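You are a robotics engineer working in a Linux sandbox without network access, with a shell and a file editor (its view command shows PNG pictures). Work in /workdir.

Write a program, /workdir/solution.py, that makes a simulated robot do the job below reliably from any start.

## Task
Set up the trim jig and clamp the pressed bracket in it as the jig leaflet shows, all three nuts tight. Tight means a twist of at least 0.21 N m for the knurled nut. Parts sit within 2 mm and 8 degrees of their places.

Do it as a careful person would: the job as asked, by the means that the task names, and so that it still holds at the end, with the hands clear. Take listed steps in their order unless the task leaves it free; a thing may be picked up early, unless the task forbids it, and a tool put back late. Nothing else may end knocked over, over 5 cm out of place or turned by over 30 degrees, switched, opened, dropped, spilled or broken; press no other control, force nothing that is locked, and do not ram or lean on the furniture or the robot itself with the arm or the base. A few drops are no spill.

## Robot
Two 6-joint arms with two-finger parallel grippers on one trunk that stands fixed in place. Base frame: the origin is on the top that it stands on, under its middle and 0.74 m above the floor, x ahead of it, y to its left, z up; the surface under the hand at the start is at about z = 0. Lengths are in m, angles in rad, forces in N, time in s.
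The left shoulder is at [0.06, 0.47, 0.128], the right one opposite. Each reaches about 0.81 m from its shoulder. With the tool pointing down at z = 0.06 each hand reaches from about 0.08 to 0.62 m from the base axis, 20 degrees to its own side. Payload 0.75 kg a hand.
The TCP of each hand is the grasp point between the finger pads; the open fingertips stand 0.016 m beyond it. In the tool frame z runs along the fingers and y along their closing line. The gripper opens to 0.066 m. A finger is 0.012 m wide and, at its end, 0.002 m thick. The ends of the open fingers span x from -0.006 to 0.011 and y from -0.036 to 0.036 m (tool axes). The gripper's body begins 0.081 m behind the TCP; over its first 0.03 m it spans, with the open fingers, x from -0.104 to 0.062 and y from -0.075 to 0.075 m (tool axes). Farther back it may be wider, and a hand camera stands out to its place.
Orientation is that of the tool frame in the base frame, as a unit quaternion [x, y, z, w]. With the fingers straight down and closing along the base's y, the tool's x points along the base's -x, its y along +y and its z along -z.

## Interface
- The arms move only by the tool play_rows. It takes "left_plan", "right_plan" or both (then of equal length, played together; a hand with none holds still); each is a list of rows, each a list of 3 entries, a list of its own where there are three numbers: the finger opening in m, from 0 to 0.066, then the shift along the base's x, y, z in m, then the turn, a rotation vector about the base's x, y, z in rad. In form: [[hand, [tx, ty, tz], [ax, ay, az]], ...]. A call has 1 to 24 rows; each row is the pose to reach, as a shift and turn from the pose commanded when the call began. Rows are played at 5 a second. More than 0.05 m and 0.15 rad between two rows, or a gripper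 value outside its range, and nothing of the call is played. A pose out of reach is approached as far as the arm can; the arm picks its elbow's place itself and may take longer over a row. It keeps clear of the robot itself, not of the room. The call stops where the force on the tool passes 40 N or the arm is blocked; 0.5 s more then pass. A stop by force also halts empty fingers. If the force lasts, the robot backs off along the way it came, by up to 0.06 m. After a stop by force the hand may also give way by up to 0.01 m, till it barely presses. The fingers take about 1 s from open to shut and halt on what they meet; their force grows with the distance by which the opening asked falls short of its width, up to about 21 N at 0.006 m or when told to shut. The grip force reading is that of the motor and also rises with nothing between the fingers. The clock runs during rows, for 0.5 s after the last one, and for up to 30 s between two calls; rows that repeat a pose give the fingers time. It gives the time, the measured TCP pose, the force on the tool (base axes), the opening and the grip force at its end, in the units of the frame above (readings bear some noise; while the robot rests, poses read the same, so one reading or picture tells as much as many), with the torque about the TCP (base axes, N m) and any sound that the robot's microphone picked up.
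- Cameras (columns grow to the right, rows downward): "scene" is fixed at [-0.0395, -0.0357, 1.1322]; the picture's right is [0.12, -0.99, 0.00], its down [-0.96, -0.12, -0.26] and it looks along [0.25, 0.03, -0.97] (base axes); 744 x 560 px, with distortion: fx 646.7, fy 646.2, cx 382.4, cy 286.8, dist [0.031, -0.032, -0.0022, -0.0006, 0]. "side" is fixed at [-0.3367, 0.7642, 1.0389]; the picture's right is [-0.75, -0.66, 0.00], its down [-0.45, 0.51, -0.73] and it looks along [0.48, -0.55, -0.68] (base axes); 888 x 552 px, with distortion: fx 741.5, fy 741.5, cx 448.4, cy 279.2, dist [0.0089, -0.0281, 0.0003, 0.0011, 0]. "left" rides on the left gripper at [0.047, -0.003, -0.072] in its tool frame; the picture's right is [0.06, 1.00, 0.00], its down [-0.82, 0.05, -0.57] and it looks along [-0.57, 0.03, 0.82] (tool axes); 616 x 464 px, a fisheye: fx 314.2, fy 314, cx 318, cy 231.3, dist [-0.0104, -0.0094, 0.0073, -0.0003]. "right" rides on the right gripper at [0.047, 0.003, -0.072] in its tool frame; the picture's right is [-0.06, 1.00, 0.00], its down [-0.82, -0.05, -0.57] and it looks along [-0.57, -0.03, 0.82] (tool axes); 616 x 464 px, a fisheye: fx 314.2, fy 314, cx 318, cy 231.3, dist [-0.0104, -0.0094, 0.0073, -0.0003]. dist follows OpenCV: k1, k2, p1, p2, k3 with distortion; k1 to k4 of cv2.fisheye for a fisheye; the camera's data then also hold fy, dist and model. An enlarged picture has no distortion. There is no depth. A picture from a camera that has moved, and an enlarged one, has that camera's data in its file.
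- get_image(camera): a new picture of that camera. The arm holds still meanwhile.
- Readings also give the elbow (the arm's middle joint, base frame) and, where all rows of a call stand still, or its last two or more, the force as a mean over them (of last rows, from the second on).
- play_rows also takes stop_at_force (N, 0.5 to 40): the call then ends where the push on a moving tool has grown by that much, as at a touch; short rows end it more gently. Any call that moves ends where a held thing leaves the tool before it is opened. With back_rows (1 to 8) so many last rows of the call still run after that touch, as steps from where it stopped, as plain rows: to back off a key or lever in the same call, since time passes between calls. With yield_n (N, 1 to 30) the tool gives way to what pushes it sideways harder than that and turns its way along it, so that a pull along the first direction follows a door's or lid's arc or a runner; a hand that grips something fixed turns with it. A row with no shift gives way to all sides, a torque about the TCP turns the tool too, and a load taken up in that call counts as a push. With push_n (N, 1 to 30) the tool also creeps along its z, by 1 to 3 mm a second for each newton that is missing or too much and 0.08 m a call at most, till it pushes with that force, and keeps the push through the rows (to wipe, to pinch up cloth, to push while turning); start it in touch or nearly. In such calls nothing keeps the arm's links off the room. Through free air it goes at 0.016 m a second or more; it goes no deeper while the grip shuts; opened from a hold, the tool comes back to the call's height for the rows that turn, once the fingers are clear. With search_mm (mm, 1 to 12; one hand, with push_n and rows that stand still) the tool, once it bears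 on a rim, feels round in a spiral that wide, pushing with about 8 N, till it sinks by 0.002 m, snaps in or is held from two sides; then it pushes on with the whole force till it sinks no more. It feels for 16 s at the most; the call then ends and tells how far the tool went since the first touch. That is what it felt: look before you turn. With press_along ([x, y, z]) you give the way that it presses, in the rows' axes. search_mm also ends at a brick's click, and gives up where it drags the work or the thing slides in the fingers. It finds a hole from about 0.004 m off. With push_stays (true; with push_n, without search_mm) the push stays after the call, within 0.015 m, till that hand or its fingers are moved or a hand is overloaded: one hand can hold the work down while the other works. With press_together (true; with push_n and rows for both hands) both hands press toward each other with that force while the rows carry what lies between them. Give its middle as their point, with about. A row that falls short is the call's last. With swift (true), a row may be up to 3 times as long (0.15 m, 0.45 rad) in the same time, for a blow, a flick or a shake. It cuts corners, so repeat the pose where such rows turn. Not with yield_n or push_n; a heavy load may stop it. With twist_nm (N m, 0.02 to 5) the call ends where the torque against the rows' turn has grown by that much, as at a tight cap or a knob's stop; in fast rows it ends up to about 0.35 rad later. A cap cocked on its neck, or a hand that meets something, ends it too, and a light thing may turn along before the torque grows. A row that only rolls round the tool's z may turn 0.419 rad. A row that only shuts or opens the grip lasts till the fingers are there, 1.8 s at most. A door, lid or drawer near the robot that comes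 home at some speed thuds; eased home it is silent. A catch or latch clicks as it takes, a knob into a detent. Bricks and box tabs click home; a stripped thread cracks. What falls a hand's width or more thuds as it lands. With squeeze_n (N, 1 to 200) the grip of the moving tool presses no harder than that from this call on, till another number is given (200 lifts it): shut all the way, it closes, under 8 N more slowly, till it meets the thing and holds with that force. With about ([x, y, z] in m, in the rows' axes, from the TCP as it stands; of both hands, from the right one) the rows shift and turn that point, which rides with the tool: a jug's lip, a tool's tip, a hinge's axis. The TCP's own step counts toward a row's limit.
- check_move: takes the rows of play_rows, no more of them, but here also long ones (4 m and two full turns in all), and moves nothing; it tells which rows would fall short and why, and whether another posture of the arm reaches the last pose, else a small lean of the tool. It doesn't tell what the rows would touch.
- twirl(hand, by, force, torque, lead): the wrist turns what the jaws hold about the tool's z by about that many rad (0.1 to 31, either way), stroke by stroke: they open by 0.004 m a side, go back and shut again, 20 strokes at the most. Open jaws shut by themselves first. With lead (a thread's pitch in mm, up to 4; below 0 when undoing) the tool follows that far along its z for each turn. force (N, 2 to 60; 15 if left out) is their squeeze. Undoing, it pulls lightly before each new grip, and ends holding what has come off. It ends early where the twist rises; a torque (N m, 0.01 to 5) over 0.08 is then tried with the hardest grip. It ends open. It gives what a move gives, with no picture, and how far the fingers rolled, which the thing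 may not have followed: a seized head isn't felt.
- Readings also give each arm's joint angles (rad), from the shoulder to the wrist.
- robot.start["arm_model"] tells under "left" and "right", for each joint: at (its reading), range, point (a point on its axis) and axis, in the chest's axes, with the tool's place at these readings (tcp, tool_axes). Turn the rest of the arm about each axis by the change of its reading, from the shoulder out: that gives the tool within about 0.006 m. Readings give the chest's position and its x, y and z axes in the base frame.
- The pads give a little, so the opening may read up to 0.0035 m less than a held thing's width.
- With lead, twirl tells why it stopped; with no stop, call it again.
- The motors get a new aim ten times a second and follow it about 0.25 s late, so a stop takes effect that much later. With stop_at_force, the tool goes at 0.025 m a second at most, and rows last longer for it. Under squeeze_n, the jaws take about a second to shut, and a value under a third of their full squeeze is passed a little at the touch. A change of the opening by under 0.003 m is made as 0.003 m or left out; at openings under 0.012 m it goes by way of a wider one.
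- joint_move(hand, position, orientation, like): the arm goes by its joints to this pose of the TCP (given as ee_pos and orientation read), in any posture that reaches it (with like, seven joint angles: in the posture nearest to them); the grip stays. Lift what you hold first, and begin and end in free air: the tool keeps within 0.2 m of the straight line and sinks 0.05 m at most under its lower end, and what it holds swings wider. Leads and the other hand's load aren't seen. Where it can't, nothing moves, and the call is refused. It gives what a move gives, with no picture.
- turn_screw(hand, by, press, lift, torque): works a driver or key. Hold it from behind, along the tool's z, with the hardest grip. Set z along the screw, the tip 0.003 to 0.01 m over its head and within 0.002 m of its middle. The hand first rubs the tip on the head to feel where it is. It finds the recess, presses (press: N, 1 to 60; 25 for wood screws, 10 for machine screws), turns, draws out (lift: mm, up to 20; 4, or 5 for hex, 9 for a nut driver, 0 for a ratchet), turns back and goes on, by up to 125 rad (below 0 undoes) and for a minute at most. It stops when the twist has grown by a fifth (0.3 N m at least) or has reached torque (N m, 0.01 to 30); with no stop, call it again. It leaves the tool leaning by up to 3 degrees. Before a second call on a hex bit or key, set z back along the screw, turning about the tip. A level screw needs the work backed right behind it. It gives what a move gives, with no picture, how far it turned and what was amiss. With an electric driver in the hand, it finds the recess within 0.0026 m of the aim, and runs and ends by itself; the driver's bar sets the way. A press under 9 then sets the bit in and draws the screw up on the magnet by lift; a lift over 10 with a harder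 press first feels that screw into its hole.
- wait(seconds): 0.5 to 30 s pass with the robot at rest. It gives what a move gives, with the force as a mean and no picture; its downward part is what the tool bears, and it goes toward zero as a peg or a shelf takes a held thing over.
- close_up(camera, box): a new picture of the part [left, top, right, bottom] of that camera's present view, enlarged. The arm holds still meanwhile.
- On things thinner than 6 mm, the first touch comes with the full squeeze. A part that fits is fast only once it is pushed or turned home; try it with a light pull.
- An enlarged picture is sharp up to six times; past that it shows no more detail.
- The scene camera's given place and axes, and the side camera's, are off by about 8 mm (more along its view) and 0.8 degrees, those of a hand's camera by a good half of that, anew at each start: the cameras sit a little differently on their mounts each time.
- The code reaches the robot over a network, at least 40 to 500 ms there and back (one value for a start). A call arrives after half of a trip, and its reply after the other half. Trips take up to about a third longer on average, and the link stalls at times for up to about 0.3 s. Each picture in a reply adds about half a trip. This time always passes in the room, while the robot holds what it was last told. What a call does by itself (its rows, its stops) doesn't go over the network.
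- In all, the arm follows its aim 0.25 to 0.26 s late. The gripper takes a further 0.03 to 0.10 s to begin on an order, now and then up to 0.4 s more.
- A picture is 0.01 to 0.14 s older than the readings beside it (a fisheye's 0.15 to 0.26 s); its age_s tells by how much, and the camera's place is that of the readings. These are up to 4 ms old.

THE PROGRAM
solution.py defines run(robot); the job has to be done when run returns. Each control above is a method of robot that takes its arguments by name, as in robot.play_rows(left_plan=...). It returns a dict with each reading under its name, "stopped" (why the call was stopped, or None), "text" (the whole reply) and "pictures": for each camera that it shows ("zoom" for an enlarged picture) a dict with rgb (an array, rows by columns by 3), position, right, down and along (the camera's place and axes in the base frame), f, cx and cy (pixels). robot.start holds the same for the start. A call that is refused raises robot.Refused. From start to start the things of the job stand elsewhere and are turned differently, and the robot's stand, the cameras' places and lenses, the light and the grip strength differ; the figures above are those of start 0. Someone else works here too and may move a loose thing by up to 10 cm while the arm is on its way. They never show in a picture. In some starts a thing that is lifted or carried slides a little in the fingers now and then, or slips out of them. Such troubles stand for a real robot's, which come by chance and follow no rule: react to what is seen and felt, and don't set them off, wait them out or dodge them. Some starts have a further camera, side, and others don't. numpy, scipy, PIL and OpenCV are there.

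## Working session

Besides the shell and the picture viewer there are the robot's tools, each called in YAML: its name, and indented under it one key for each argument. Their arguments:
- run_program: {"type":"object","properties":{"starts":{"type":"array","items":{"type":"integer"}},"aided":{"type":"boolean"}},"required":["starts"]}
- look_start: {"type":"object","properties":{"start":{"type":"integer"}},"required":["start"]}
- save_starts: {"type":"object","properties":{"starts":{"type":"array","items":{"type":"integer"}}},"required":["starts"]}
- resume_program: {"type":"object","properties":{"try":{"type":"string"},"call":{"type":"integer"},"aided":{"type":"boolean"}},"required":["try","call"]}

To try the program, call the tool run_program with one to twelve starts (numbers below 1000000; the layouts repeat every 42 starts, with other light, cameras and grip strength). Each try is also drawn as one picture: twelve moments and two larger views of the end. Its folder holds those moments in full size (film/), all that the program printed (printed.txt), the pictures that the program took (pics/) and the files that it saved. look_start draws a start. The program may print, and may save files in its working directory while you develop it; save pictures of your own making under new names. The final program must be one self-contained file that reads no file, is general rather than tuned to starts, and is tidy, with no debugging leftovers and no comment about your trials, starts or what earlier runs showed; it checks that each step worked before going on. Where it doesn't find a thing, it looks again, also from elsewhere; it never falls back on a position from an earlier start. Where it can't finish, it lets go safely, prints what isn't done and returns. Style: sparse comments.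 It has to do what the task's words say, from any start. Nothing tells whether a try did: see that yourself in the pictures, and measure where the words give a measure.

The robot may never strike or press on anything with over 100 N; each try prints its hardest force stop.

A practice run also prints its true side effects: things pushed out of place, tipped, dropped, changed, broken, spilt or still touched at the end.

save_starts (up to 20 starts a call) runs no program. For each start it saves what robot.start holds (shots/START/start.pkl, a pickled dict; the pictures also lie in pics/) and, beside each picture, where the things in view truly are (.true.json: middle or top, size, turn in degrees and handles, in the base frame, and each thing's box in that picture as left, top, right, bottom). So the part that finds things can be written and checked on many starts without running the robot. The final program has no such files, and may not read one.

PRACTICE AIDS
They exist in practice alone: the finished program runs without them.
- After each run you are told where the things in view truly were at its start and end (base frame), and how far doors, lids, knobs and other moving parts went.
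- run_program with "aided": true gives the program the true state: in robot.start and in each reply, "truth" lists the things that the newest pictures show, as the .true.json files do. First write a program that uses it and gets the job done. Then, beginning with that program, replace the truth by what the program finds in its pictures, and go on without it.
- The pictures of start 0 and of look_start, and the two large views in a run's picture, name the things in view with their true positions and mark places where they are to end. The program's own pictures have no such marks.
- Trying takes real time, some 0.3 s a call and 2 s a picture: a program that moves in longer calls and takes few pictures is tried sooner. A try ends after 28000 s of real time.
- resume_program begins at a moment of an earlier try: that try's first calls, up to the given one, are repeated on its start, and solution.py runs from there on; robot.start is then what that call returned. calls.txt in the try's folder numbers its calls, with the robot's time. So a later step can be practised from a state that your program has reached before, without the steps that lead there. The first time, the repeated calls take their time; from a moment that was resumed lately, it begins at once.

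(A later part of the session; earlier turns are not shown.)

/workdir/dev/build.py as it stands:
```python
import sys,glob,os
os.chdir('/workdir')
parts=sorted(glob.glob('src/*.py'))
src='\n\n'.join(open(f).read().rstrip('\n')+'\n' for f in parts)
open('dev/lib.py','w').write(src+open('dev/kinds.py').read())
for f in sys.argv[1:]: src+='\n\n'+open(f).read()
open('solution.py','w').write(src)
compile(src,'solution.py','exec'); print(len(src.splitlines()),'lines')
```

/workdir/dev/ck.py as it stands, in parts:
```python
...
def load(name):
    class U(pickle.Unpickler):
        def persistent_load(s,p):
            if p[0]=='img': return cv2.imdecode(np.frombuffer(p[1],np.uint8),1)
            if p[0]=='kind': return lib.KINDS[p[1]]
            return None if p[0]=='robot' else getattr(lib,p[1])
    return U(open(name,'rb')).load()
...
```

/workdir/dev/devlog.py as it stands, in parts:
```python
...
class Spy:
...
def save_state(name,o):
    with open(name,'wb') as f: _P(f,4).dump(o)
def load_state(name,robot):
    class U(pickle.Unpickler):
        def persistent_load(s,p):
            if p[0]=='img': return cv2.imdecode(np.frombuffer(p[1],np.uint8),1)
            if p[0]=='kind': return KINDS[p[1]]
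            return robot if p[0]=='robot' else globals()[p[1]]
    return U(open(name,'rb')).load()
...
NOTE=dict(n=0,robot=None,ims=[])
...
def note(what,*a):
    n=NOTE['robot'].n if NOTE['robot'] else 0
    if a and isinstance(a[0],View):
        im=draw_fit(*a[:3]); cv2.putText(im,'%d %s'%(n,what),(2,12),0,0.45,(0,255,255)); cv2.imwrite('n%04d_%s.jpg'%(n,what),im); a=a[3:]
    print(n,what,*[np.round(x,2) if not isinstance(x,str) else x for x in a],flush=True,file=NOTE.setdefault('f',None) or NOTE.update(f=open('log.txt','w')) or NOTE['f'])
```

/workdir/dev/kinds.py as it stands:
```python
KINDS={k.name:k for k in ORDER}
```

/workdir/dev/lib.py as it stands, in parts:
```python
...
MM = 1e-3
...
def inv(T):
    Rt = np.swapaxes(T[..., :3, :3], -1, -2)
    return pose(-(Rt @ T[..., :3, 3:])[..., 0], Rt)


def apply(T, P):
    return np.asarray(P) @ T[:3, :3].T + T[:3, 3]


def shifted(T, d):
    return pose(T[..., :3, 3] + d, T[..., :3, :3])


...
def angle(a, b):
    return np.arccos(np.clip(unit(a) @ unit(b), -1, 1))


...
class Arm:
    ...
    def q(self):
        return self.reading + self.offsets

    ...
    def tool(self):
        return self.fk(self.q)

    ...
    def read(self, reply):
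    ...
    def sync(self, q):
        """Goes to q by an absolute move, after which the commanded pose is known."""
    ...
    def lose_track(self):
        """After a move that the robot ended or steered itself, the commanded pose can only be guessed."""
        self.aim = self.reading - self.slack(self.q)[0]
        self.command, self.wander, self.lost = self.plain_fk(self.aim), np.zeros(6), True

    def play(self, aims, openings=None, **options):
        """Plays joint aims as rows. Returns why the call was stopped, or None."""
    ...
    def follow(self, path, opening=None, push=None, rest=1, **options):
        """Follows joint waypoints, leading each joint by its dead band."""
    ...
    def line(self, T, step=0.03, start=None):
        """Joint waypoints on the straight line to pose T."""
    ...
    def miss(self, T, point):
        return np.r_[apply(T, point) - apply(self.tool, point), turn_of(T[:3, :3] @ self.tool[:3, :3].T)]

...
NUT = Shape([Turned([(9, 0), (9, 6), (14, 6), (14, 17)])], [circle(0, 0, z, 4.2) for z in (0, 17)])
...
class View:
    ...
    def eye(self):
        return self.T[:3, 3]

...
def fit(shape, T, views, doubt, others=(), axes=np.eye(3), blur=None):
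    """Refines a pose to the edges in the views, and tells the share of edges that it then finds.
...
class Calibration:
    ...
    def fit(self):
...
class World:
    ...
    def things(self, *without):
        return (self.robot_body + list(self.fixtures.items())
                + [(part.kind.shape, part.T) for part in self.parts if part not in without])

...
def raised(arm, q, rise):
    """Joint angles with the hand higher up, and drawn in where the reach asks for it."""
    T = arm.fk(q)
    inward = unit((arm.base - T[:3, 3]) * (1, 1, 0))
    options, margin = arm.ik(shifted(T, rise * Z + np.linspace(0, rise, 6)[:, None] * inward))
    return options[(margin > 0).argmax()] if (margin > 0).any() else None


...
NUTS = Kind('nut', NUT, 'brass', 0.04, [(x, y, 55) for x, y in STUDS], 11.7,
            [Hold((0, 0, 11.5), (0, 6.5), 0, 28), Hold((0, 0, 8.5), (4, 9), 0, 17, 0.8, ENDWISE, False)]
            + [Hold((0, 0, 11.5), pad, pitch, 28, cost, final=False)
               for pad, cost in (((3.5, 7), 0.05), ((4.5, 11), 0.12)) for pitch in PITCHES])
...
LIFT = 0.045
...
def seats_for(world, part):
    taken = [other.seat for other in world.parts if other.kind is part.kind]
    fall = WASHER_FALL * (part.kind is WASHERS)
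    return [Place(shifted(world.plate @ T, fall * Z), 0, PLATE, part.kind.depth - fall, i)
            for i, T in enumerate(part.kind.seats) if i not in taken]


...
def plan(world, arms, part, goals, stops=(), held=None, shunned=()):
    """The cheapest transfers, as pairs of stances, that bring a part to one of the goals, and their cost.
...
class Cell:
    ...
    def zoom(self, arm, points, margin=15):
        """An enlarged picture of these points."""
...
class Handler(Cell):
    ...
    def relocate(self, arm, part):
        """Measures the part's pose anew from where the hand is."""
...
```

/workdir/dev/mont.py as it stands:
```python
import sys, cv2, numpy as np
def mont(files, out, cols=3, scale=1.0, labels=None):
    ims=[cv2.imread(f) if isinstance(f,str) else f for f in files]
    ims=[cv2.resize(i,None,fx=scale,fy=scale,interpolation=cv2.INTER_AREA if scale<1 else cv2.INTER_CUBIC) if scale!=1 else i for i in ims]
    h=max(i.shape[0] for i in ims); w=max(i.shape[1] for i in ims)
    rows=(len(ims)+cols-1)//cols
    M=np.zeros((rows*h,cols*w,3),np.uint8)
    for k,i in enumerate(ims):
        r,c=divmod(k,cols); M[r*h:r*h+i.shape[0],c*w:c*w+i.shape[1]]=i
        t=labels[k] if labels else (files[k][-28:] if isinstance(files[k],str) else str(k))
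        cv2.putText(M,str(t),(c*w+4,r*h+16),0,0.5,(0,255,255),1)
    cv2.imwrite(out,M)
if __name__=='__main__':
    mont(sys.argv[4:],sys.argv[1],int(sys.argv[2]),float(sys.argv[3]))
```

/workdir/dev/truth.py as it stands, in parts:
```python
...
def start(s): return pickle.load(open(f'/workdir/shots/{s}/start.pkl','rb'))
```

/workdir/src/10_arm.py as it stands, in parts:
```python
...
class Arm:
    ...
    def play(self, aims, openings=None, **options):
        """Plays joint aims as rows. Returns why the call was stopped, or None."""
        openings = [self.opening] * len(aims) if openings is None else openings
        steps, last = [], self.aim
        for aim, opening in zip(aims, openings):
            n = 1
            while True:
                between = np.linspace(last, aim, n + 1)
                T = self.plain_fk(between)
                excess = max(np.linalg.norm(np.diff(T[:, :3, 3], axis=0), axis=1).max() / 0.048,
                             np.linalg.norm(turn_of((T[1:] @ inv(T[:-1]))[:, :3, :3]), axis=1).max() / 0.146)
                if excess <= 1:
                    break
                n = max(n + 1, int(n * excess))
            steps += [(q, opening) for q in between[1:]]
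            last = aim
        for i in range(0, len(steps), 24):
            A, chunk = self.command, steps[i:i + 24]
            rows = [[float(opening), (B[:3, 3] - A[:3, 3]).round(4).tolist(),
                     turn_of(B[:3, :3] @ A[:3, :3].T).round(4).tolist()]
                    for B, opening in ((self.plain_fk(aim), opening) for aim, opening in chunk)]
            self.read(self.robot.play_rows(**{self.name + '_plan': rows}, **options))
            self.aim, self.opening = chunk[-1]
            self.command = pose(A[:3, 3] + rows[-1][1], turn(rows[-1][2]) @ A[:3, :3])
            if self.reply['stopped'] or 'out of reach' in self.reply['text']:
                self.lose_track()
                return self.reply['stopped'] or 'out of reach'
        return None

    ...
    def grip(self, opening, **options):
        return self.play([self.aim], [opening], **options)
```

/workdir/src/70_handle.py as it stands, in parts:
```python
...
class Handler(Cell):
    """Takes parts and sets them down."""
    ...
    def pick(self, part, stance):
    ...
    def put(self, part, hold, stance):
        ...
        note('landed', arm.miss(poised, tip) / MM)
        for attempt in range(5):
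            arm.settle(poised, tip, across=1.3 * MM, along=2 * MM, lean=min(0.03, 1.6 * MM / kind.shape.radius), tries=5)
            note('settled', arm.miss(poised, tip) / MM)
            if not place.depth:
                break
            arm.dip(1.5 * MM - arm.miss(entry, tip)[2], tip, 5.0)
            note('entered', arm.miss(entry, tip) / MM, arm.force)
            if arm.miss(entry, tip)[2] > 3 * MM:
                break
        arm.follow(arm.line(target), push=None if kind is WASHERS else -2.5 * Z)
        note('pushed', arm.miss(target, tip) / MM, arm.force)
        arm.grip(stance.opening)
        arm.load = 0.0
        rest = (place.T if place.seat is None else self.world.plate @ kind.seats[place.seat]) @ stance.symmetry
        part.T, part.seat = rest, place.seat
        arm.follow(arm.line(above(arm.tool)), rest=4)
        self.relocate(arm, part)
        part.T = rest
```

View /tmp/m.png

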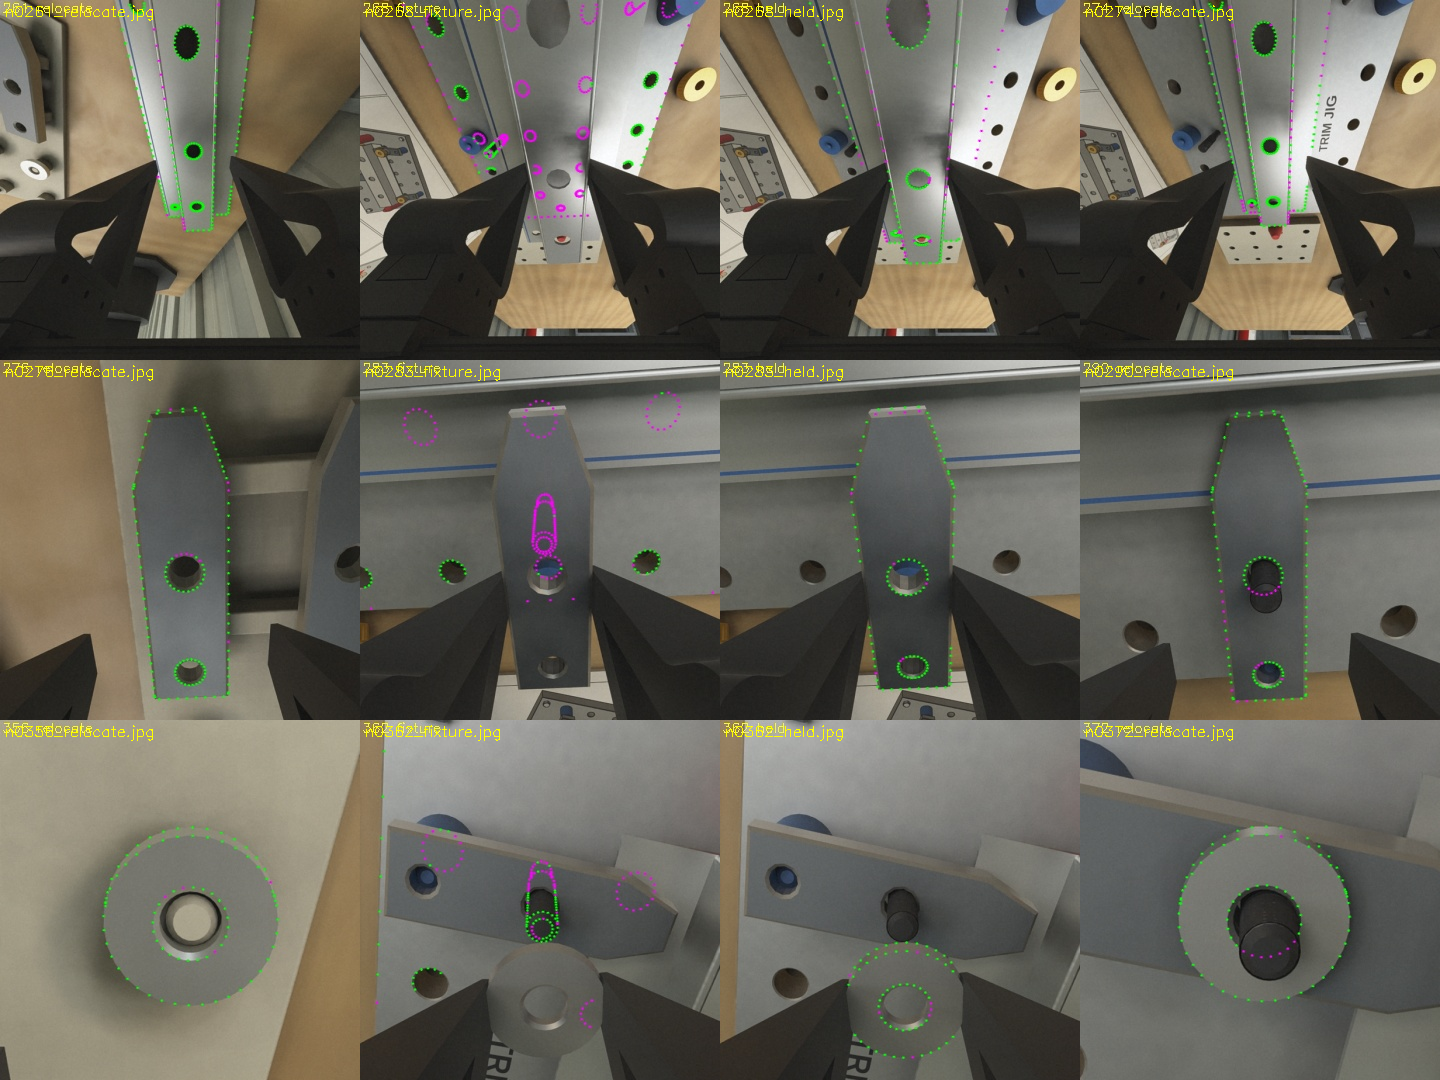

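```bash
cd /workdir; python3 - <<'E'
p='src/70_handle.py'; s=open(p).read()
s=s.replace("""        arm.follow(arm.line(target), push=None""","""        if kind is NUTS and place.seat is not None:
            return self.screw(arm, part, hold, entry, target, tip)
        arm.follow(arm.line(target), push=None""")
s=s.replace("if arm.miss(entry, tip)[2] > 3 * MM:","if arm.miss(entry, tip)[2] > 3 * MM or kind is NUTS:")
open(p,'w').write(s)
E
cat > dev/x7.py <<'E'
import traceback
def desc(s):
    T=s.tool; R=T[:3,:3]
    return '%s(%.0f,%.0f,%.0f t%.0f o%.0f)'%(s.arm.name[0],*(T[:3,3]*1e3),np.degrees(np.arccos(-R[2,2])),s.opening*1e3)
def extra(r): return ' | '.join(l for l in r['text'].split('\n') if not l.startswith(('left_','right_','chest','clock')))[:400]+str(r['right_wrist_torque'])
def screw(self,arm,part,hold,entry,target,tip):
    def show(w):
        note(w,arm.miss(entry,tip)[:5]/MM,arm.q[5],arm.width/MM,extra(arm.reply))
    def pic():
        T=arm.tool@inv(hold.G); v=self.zoom(arm,apply(T,NUTS.skin)); T2,e=fit(NUT,T,[v],[2*MM]*3+[0.05]*3,self.world.things(part))
        note('pic',v,NUT,T2,e,(T2[:3,3]-(target@inv(hold.G))[:3,3])/MM,np.degrees(angle(T2[:3,2],Z)))
    show('dipped'); pic()
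    for k in range(2):
        arm.play([arm.aim+np.eye(6)[5]*1.3]); show('rolled')
    pic()
    for k in range(4):
        arm.read(self.robot.twirl(hand=arm.name,by=25,lead=1.25,torque=0.3)); show('twirl'); pic()
Handler.screw=screw
def run(robot):
    robot=Spy(robot); NOTE['robot']=robot; robot.n=372
    arms,W=load_state('/workdir/runs/028_start1/ck.pkl',robot)
    h=Handler.__new__(Handler); h.robot,h.arms,h.world,h.busy=robot,arms,W,arms[1]
    robot.start=pickle.load(open('/workdir/shots/1/start.pkl','rb'))
    try:
            res=[(plan(W,arms,p,seats_for(W,p)),p) for p in W.parts if p.kind is NUTS and p.seat is None]
            (cost,steps),p=min(res,key=lambda r:r[0][0])
            for a,b in steps:
                note('--',desc(a),desc(b))
                hold=h.pick(p,a); h.put(p,hold,b)
    except Exception: print(traceback.format_exc()[-900:])
    save_state('ck.pkl',(arms,W)); print(robot.n)
E
python3 dev/build.py dev/devlog.py dev/x7.py
```

```text
1747 lines
```

resume_program:
  try: "028_start1"
  call: 372

```text
start 1: the program ran to its end; ended at 687 s after 7 calls; force stops 0; side effects: none; picture: runs/029_start1/film.png
truly, at the start (base frame, m): black rest button middle [0.079, 0.245, 0.016], turned 57.0 degrees; black rest button middle [0.351, 0.403, 0.016], turned -81.0 degrees; black rest button middle [0.489, 0.317, 0.016], turned 169.0 degrees; brass locating pin middle [0.091, 0.024, 0.023], turned -134.0 degrees; brass locating pin middle [0.179, 0.368, 0.023], turned -147.0 degrees; red guide post middle [0.421, 0.34, 0.036], turned 57.0 degrees; red guide post middle [0.475, 0.085, 0.036], turned 115.0 degrees; blue heel post middle [0.172, 0.197, 0.02], turned 61.0 degrees; blue heel post middle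 [0.225, 0.398, 0.02], turned -175.0 degrees; blue heel post middle [0.222, 0.302, 0.02], turned 36.0 degrees; pressed seat bracket middle [0.414, -0.508, 0.015], turned 22.0 degrees; clamp strap middle [0.431, -0.277, 0.02], turned -99.0 degrees; thick washer middle [0.35, -0.264, 0.017], turned -99.0 degrees; clamp strap middle [0.424, -0.322, 0.02], turned -99.0 degrees; thick washer middle [0.343, -0.309, 0.017], turned -99.0 degrees; clamp strap middle [0.416, -0.368, 0.02], turned -99.0 degrees
truly, at the end (base frame, m): black rest button middle [0.303, 0.046, 0.022], turned 72.0 degrees; black rest button middle [0.367, -0.05, 0.022], turned 70.0 degrees; black rest button middle [0.303, -0.146, 0.022], turned -161.0 degrees; brass locating pin middle [0.367, 0.046, 0.029], turned 38.0 degrees; brass locating pin middle [0.367, -0.146, 0.029], turned 15.0 degrees; red guide post middle [0.335, 0.078, 0.042], turned 56.0 degrees; red guide post middle [0.335, -0.178, 0.042], turned 145.0 degrees; blue heel post middle [0.239, -0.146, 0.026], turned -164.0 degrees; blue heel post middle [0.431, -0.05, 0.026], turned -5.0 degrees; blue heel post middle [0.239, 0.046, 0.026], turned -143.0 degrees; pressed seat bracket middle [0.336, -0.049, 0.053], turned -90.0 degrees; clamp strap middle [0.429, -0.278, 0.02], turned -99.0 degrees; thick washer middle [0.278, -0.001, 0.02], turned -45.0 degrees; clamp strap middle [0.269, 0.046, 0.046], turned -88.0 degrees; thick washer middle [0.398, -0.05, 0.02], turned -58.0 degrees; clamp strap middle [0.27, -0.146, 0.046], turned -90.0 degrees
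Traceback (most recent call last):
  File "solution.py", line 1745, in run
    hold=h.pick(p,a); h.put(p,hold,b)
  File "solution.py", line 1603, in pick
    raise Trouble('the hand does not get to the %s' % part.kind.name)
<run_path>.Trouble: the hand does not get to the nut

379
```

```bash
cd /workdir; cat runs/029_start1/log.txt | cut -c1-420; cd runs/029_start1; python3 ../../dev/mont.py /tmp/m.png 4 1 $(ls n*.jpg | grep -v fixture)
```

```text
372 -- r(187,-92,18 t0 o43) r(398,-51,73 t0 o43)
374 relocate 0.76 [0.05 0.72 0.56]
375 landed [  2.4   -2.9    1.7  -39.21   5.52  -2.48] None
```

View /tmp/m.png

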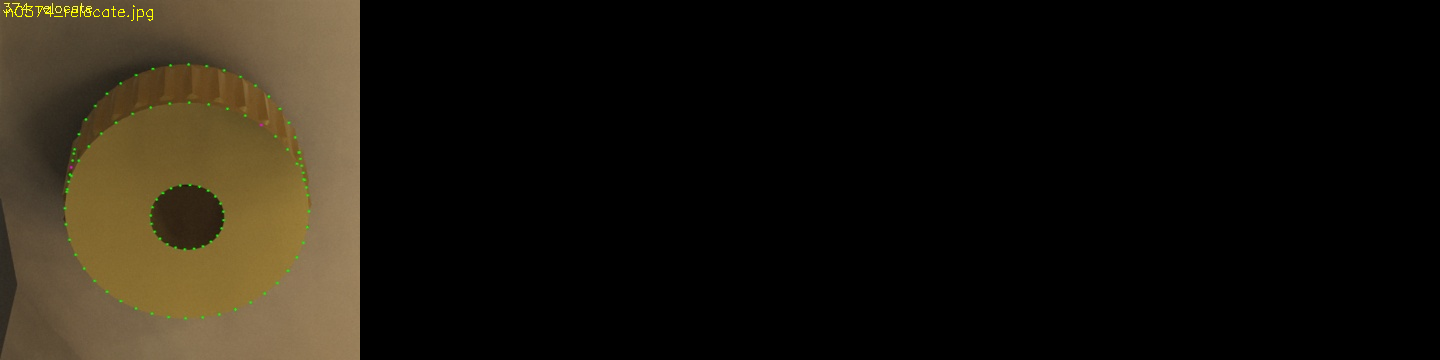

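```bash
cd /workdir; python3 - <<'E'
p='dev/x7.py'; s=open(p).read()
s=s.replace("    try:\n","    arms[1].read(robot.wait(seconds=0.5)); arms[1].lose_track(); arms[1].sync(raised(arms[1],arms[1].q,0.05))\n    try:\n").replace("seats_for(W,p)","seats_for(W,p)[2:]")
open(p,'w').write(s)
E
python3 dev/build.py dev/devlog.py dev/x7.py
```

```text
1748 lines
```

resume_program:
  try: "028_start1"
  call: 372

```text
start 1: the program ran to its end; ended at 910 s after 24 calls; force stops 0; side effects: trim nut0 is still touched; picture: runs/030_start1/film.png
truly, at the start (base frame, m): black rest button middle [0.079, 0.245, 0.016], turned 57.0 degrees; black rest button middle [0.351, 0.403, 0.016], turned -81.0 degrees; black rest button middle [0.489, 0.317, 0.016], turned 169.0 degrees; brass locating pin middle [0.091, 0.024, 0.023], turned -134.0 degrees; brass locating pin middle [0.179, 0.368, 0.023], turned -147.0 degrees; red guide post middle [0.421, 0.34, 0.036], turned 57.0 degrees; red guide post middle [0.475, 0.085, 0.036], turned 115.0 degrees; blue heel post middle [0.172, 0.197, 0.02], turned 61.0 degrees; blue heel post middle [0.225, 0.398, 0.02], turned -175.0 degrees; blue heel post middle [0.222, 0.302, 0.02], turned 36.0 degrees; pressed seat bracket middle [0.414, -0.508, 0.015], turned 22.0 degrees; clamp strap middle [0.431, -0.277, 0.02], turned -99.0 degrees; thick washer middle [0.35, -0.264, 0.017], turned -99.0 degrees; clamp strap middle [0.424, -0.322, 0.02], turned -99.0 degrees; thick washer middle [0.343, -0.309, 0.017], turned -99.0 degrees; clamp strap middle [0.416, -0.368, 0.02], turned -99.0 degrees
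truly, at the end (base frame, m): black rest button middle [0.303, 0.046, 0.022], turned 72.0 degrees; black rest button middle [0.303, -0.146, 0.022], turned -161.0 degrees; brass locating pin middle [0.367, 0.046, 0.029], turned 38.0 degrees; red guide post middle [0.335, 0.078, 0.042], turned 56.0 degrees; red guide post middle [0.335, -0.178, 0.042], turned 145.0 degrees; blue heel post middle [0.239, -0.146, 0.026], turned -164.0 degrees; blue heel post middle [0.431, -0.05, 0.026], turned -5.0 degrees; blue heel post middle [0.239, 0.046, 0.026], turned -143.0 degrees; pressed seat bracket middle [0.336, -0.049, 0.053], turned -90.0 degrees; clamp strap middle [0.429, -0.278, 0.02], turned -99.0 degrees; thick washer middle [0.278, -0.001, 0.02], turned -45.0 degrees; clamp strap middle [0.269, 0.046, 0.046], turned -88.0 degrees; thick washer middle [0.398, -0.05, 0.02], turned -58.0 degrees; clamp strap middle [0.27, -0.146, 0.045], turned -90.0 degrees; thick washer middle [0.271, -0.146, 0.052], turned -35.0 degrees; knurled nut middle [0.271, -0.146, 0.063], turned 164.0 degrees
396
```

```bash
cd /workdir; cat runs/030_start1/log.txt | cut -c1-420; cd runs/030_start1; python3 ../../dev/mont.py /tmp/m.png 4 1 $(ls n*.jpg | grep -v fixture | tail -8)
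```

```text
374 -- r(187,-92,18 t0 o43) r(270,-147,73 t0 o43)
376 relocate 0.79 [-0.1   0.71  0.88]
377 landed [ 0.11  0.43 -1.96 -3.54  2.73 -5.51] None
379 gripped [ 0.67 -0.35  0.99] 25.9 33.0 [ 0.03  0.76  0.99 -0.58  6.11 -0.15]
382 held 0.76 [0.11 0.55 0.33] [ 0.07  0.17 -0.  ]
382 fixture 0.62 [0.58 0.46 0.11]
383 landed [ 0.7  -0.69 -1.39 -4.69  2.92 -0.63]
383 settled [ 0.7  -0.69 -1.39 -4.69  2.92 -0.63]
384 entered [ 0.38  0.21  3.91 14.95 -7.32  1.12] [ 0.9 -1.3  2.5]
384 dipped [ 0.38  0.21  3.91 14.95 -7.32] 0.47 25.9 right joints allow a turn about the tool's z of: [2.443, -3.491][0.16, -0.08, 0.0]
385 pic 0.77 [-0.51 -0.01  7.54] 0.15
386 rolled [-0.11  0.5   4.09 11.4  -5.95] 1.76 25.9 right joints allow a turn about the tool's z of: [1.222, -4.712][0.02, 0.15, 0.06]
387 rolled [-0.24  1.07  4.34  5.54  0.7 ] 3.02 25.9 right joints allow a turn about the tool's z of: [0.0, -6.109][0.07, 0.08, 0.05]
388 pic 0.83 [-0.14 -0.72  7.26] 0.34
389 twirl [ 0.02  1.32 -2.31 41.78  5.24] 2.61 41.4 fingers rolled: 5.794 | strokes: 7[-0.08, 0.03, -0.02]
390 pic 0.19 [-0.69 -1.23 15.25] 2.0
391 twirl [-0.23  2.19 -2.51 47.73  2.65] 2.55 41.1 fingers rolled: 15.708 | strokes: 6[-0.04, -0.02, 0.01]
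392 pic 0.22 [-0.15  0.31 15.48] 1.55
393 twirl [  0.14  -7.45  -3.91  20.68 -24.28] 0.89 0.0 fingers rolled: 14.713 | strokes: 6 | stopped: the grip shut on nothing[0.02, -0.02, 0.01]
394 pic 0.06 [-0.25  7.52 15.56] 1.83
395 twirl [  0.23  -7.36  -3.9   20.98 -24.41] 0.89 0.0 fingers rolled: 0.0 | strokes: 0 | stopped: the jaws are shut, and hold nothing[0.02, -0.01, 0.03]
396 pic 0.05 [-0.55  7.64 15.45] 1.82
```

View /tmp/m.png

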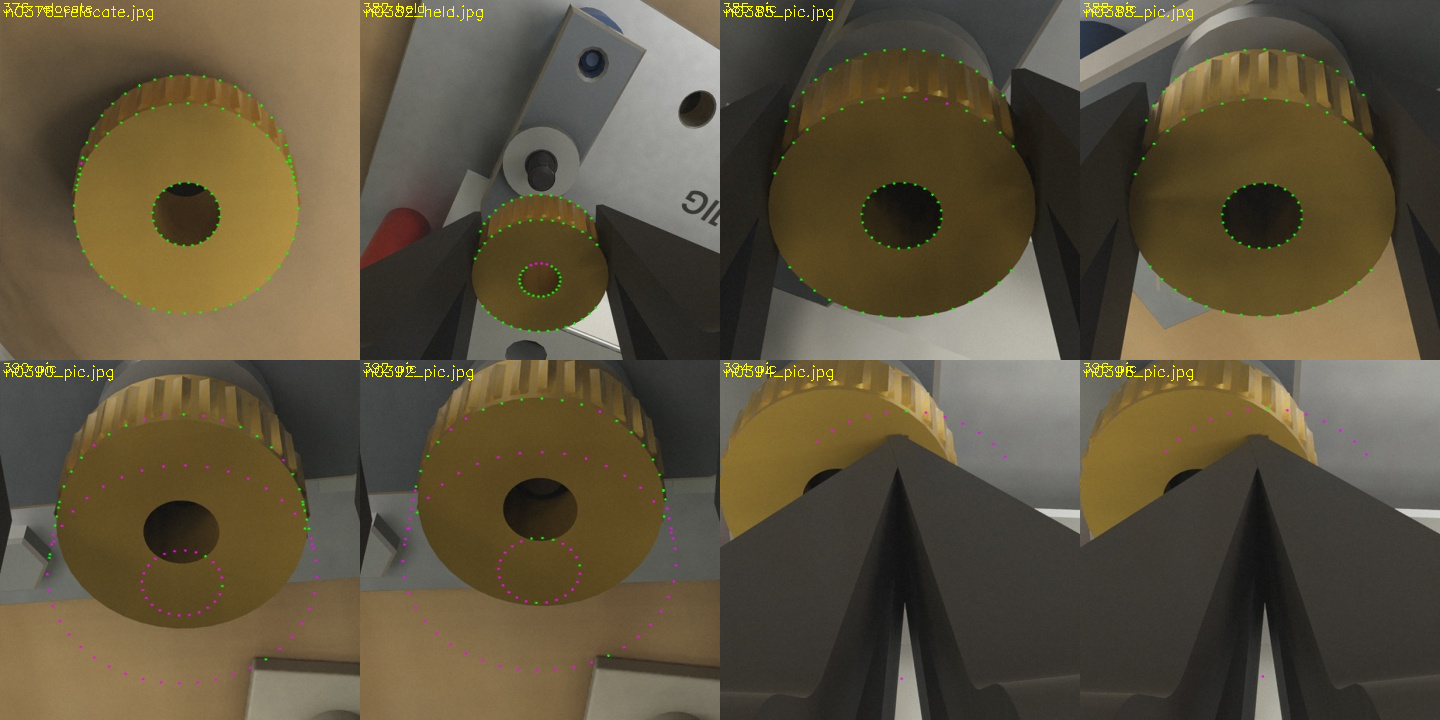

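```bash
cd /workdir; python3 - <<'E'
p='src/10_arm.py'; s=open(p).read()
s=s.replace("""            n = 1
            while True:""","""            n, most = 1, 0.146 if (aim - last)[:5].any() else 0.41
            while True:""").replace(".max() / 0.146)",".max() / most)")
s=s.replace("            n, most = 1,","            n, most = int(abs(aim[5] - last[5])) + 1,")
open(p,'w').write(s)
p='dev/x7.py'; s=open(p).read()
old=s[s.index("    show('dipped')"):s.index("Handler.screw")]
new='''    show('dipped')
    def roll(q5,**o): return arm.play([np.r_[arm.aim[:5],q5-arm.offsets[5]]]*2,**o)
    for k in range(10):
        st=roll(2.85,twist_nm=0.15); show('stroke')
        arm.grip(0.038); roll(-2.85)
        if st: break
        arm.grip(0.0)
    show('back'); arm.grip(0.0); show('shut')
    for k in range(10):
        roll(-2.85+0.06*(k+1)); note('t',arm.q[5],arm.reply['right_wrist_torque'][2])
    roll(-1.5); show('more')
    arm.grip(0.043); arm.follow(arm.line(shifted(target,LIFT*Z)),rest=4); part.T=target@inv(hold.G); self.relocate(arm,part)
'''
s=s.replace(old,new).replace("if not l.startswith(('left_','right_','chest','clock'))","if not l.startswith(('left_','right_','chest','clock','right joints'))")
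open(p,'w').write(s)
E
python3 dev/build.py dev/devlog.py dev/x7.py
```

```text
1754 lines
```

resume_program:
  try: "028_start1"
  call: 372

```text
start 1: the program ran to its end; ended at 785 s after 59 calls; force stops 0; side effects: none; picture: runs/031_start1/film.png
truly, at the start (base frame, m): black rest button middle [0.079, 0.245, 0.016], turned 57.0 degrees; black rest button middle [0.351, 0.403, 0.016], turned -81.0 degrees; black rest button middle [0.489, 0.317, 0.016], turned 169.0 degrees; brass locating pin middle [0.091, 0.024, 0.023], turned -134.0 degrees; brass locating pin middle [0.179, 0.368, 0.023], turned -147.0 degrees; red guide post middle [0.421, 0.34, 0.036], turned 57.0 degrees; red guide post middle [0.475, 0.085, 0.036], turned 115.0 degrees; blue heel post middle [0.172, 0.197, 0.02], turned 61.0 degrees; blue heel post middle [0.225, 0.398, 0.02], turned -175.0 degrees; blue heel post middle [0.222, 0.302, 0.02], turned 36.0 degrees; pressed seat bracket middle [0.414, -0.508, 0.015], turned 22.0 degrees; clamp strap middle [0.431, -0.277, 0.02], turned -99.0 degrees; thick washer middle [0.35, -0.264, 0.017], turned -99.0 degrees; clamp strap middle [0.424, -0.322, 0.02], turned -99.0 degrees; thick washer middle [0.343, -0.309, 0.017], turned -99.0 degrees; clamp strap middle [0.416, -0.368, 0.02], turned -99.0 degrees
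truly, at the end (base frame, m): black rest button middle [0.303, 0.046, 0.022], turned 72.0 degrees; black rest button middle [0.303, -0.146, 0.022], turned -161.0 degrees; brass locating pin middle [0.367, 0.046, 0.029], turned 38.0 degrees; red guide post middle [0.335, 0.078, 0.042], turned 56.0 degrees; red guide post middle [0.335, -0.178, 0.042], turned 145.0 degrees; blue heel post middle [0.239, -0.146, 0.026], turned -164.0 degrees; blue heel post middle [0.431, -0.05, 0.026], turned -5.0 degrees; blue heel post middle [0.239, 0.046, 0.026], turned -143.0 degrees; pressed seat bracket middle [0.336, -0.049, 0.053], turned -90.0 degrees; clamp strap middle [0.429, -0.278, 0.02], turned -99.0 degrees; thick washer middle [0.278, -0.001, 0.02], turned -45.0 degrees; clamp strap middle [0.269, 0.046, 0.046], turned -88.0 degrees; thick washer middle [0.398, -0.05, 0.02], turned -58.0 degrees; clamp strap middle [0.27, -0.146, 0.045], turned -90.0 degrees; thick washer middle [0.271, -0.146, 0.052], turned -35.0 degrees; knurled nut middle [0.271, -0.146, 0.063], turned 111.0 degrees
431
```

```bash
cd /workdir; cat runs/031_start1/log.txt | cut -c1-320 | tail -n +8
```

```text
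383 settled [-0.24  0.48 -1.64  0.13 -1.39  1.01]
384 entered [  0.36   0.09   4.28  17.4  -10.9   -2.38] [0.4 1.6 3.5]
384 dipped [  0.36   0.09   4.28  17.4  -10.9 ] 0.46 25.9 [0.1, -0.1, 0.0]
385 stroke [-0.21  0.85  4.45 11.99  1.18] 2.85 25.9 [0.12, 0.18, 0.04]
389 stroke [-0.03  1.23  6.39 16.28  1.85] 2.84 25.9 [0.08, 0.26, 0.01]
393 stroke [-0.19  1.35  7.2  15.63  6.23] 2.84 25.9 [0.17, 0.17, 0.03]
397 stroke [ 0.03  1.47  8.4  19.28  6.39] 2.84 25.9 [0.08, 0.3, 0.02]
401 stroke [ 0.44  2.57  8.84 28.41 12.87] 2.83 25.9 [0.09, 0.19, 0.06]
405 stroke [ 0.1   1.87  9.49 23.62  9.61] 2.84 25.9 [0.08, 0.27, 0.02]
409 stroke [ 0.16  1.71  9.75 25.24  7.61] 2.84 25.9 [0.19, 0.14, 0.04]
413 stroke [  1.55  -0.36   9.9   13.41 -19.6 ] -1.02 25.9 stopped in row 6 (right hand): the torque grew by the amount asked; the commanded pose is now the measured one[0.07, -0.29, -0.23]
415 back [-0.89 -2.42 10.53 -9.35  1.2 ] -2.87 38.1 [-0.05, 0.09, -0.03]
416 shut [ -2.17  -0.88  10.58 -13.45   9.3 ] -2.87 25.9 [-0.25, -0.05, 0.03]
417 t -2.83 0.31
418 t -2.77 0.32
419 t -2.72 0.42
420 t -2.66 0.44
421 t -2.61 0.44
422 t -2.55 0.47
423 t -2.49 0.46
424 t -2.43 0.46
425 t -2.37 0.52
426 t -2.29 0.3
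427 more [ -7.6    6.35  10.55  42.94 -22.45] -1.58 24.4 [0.1, 0.09, 0.87]
431 relocate 0.77 [-0.26 -0.24 -0.17]
```

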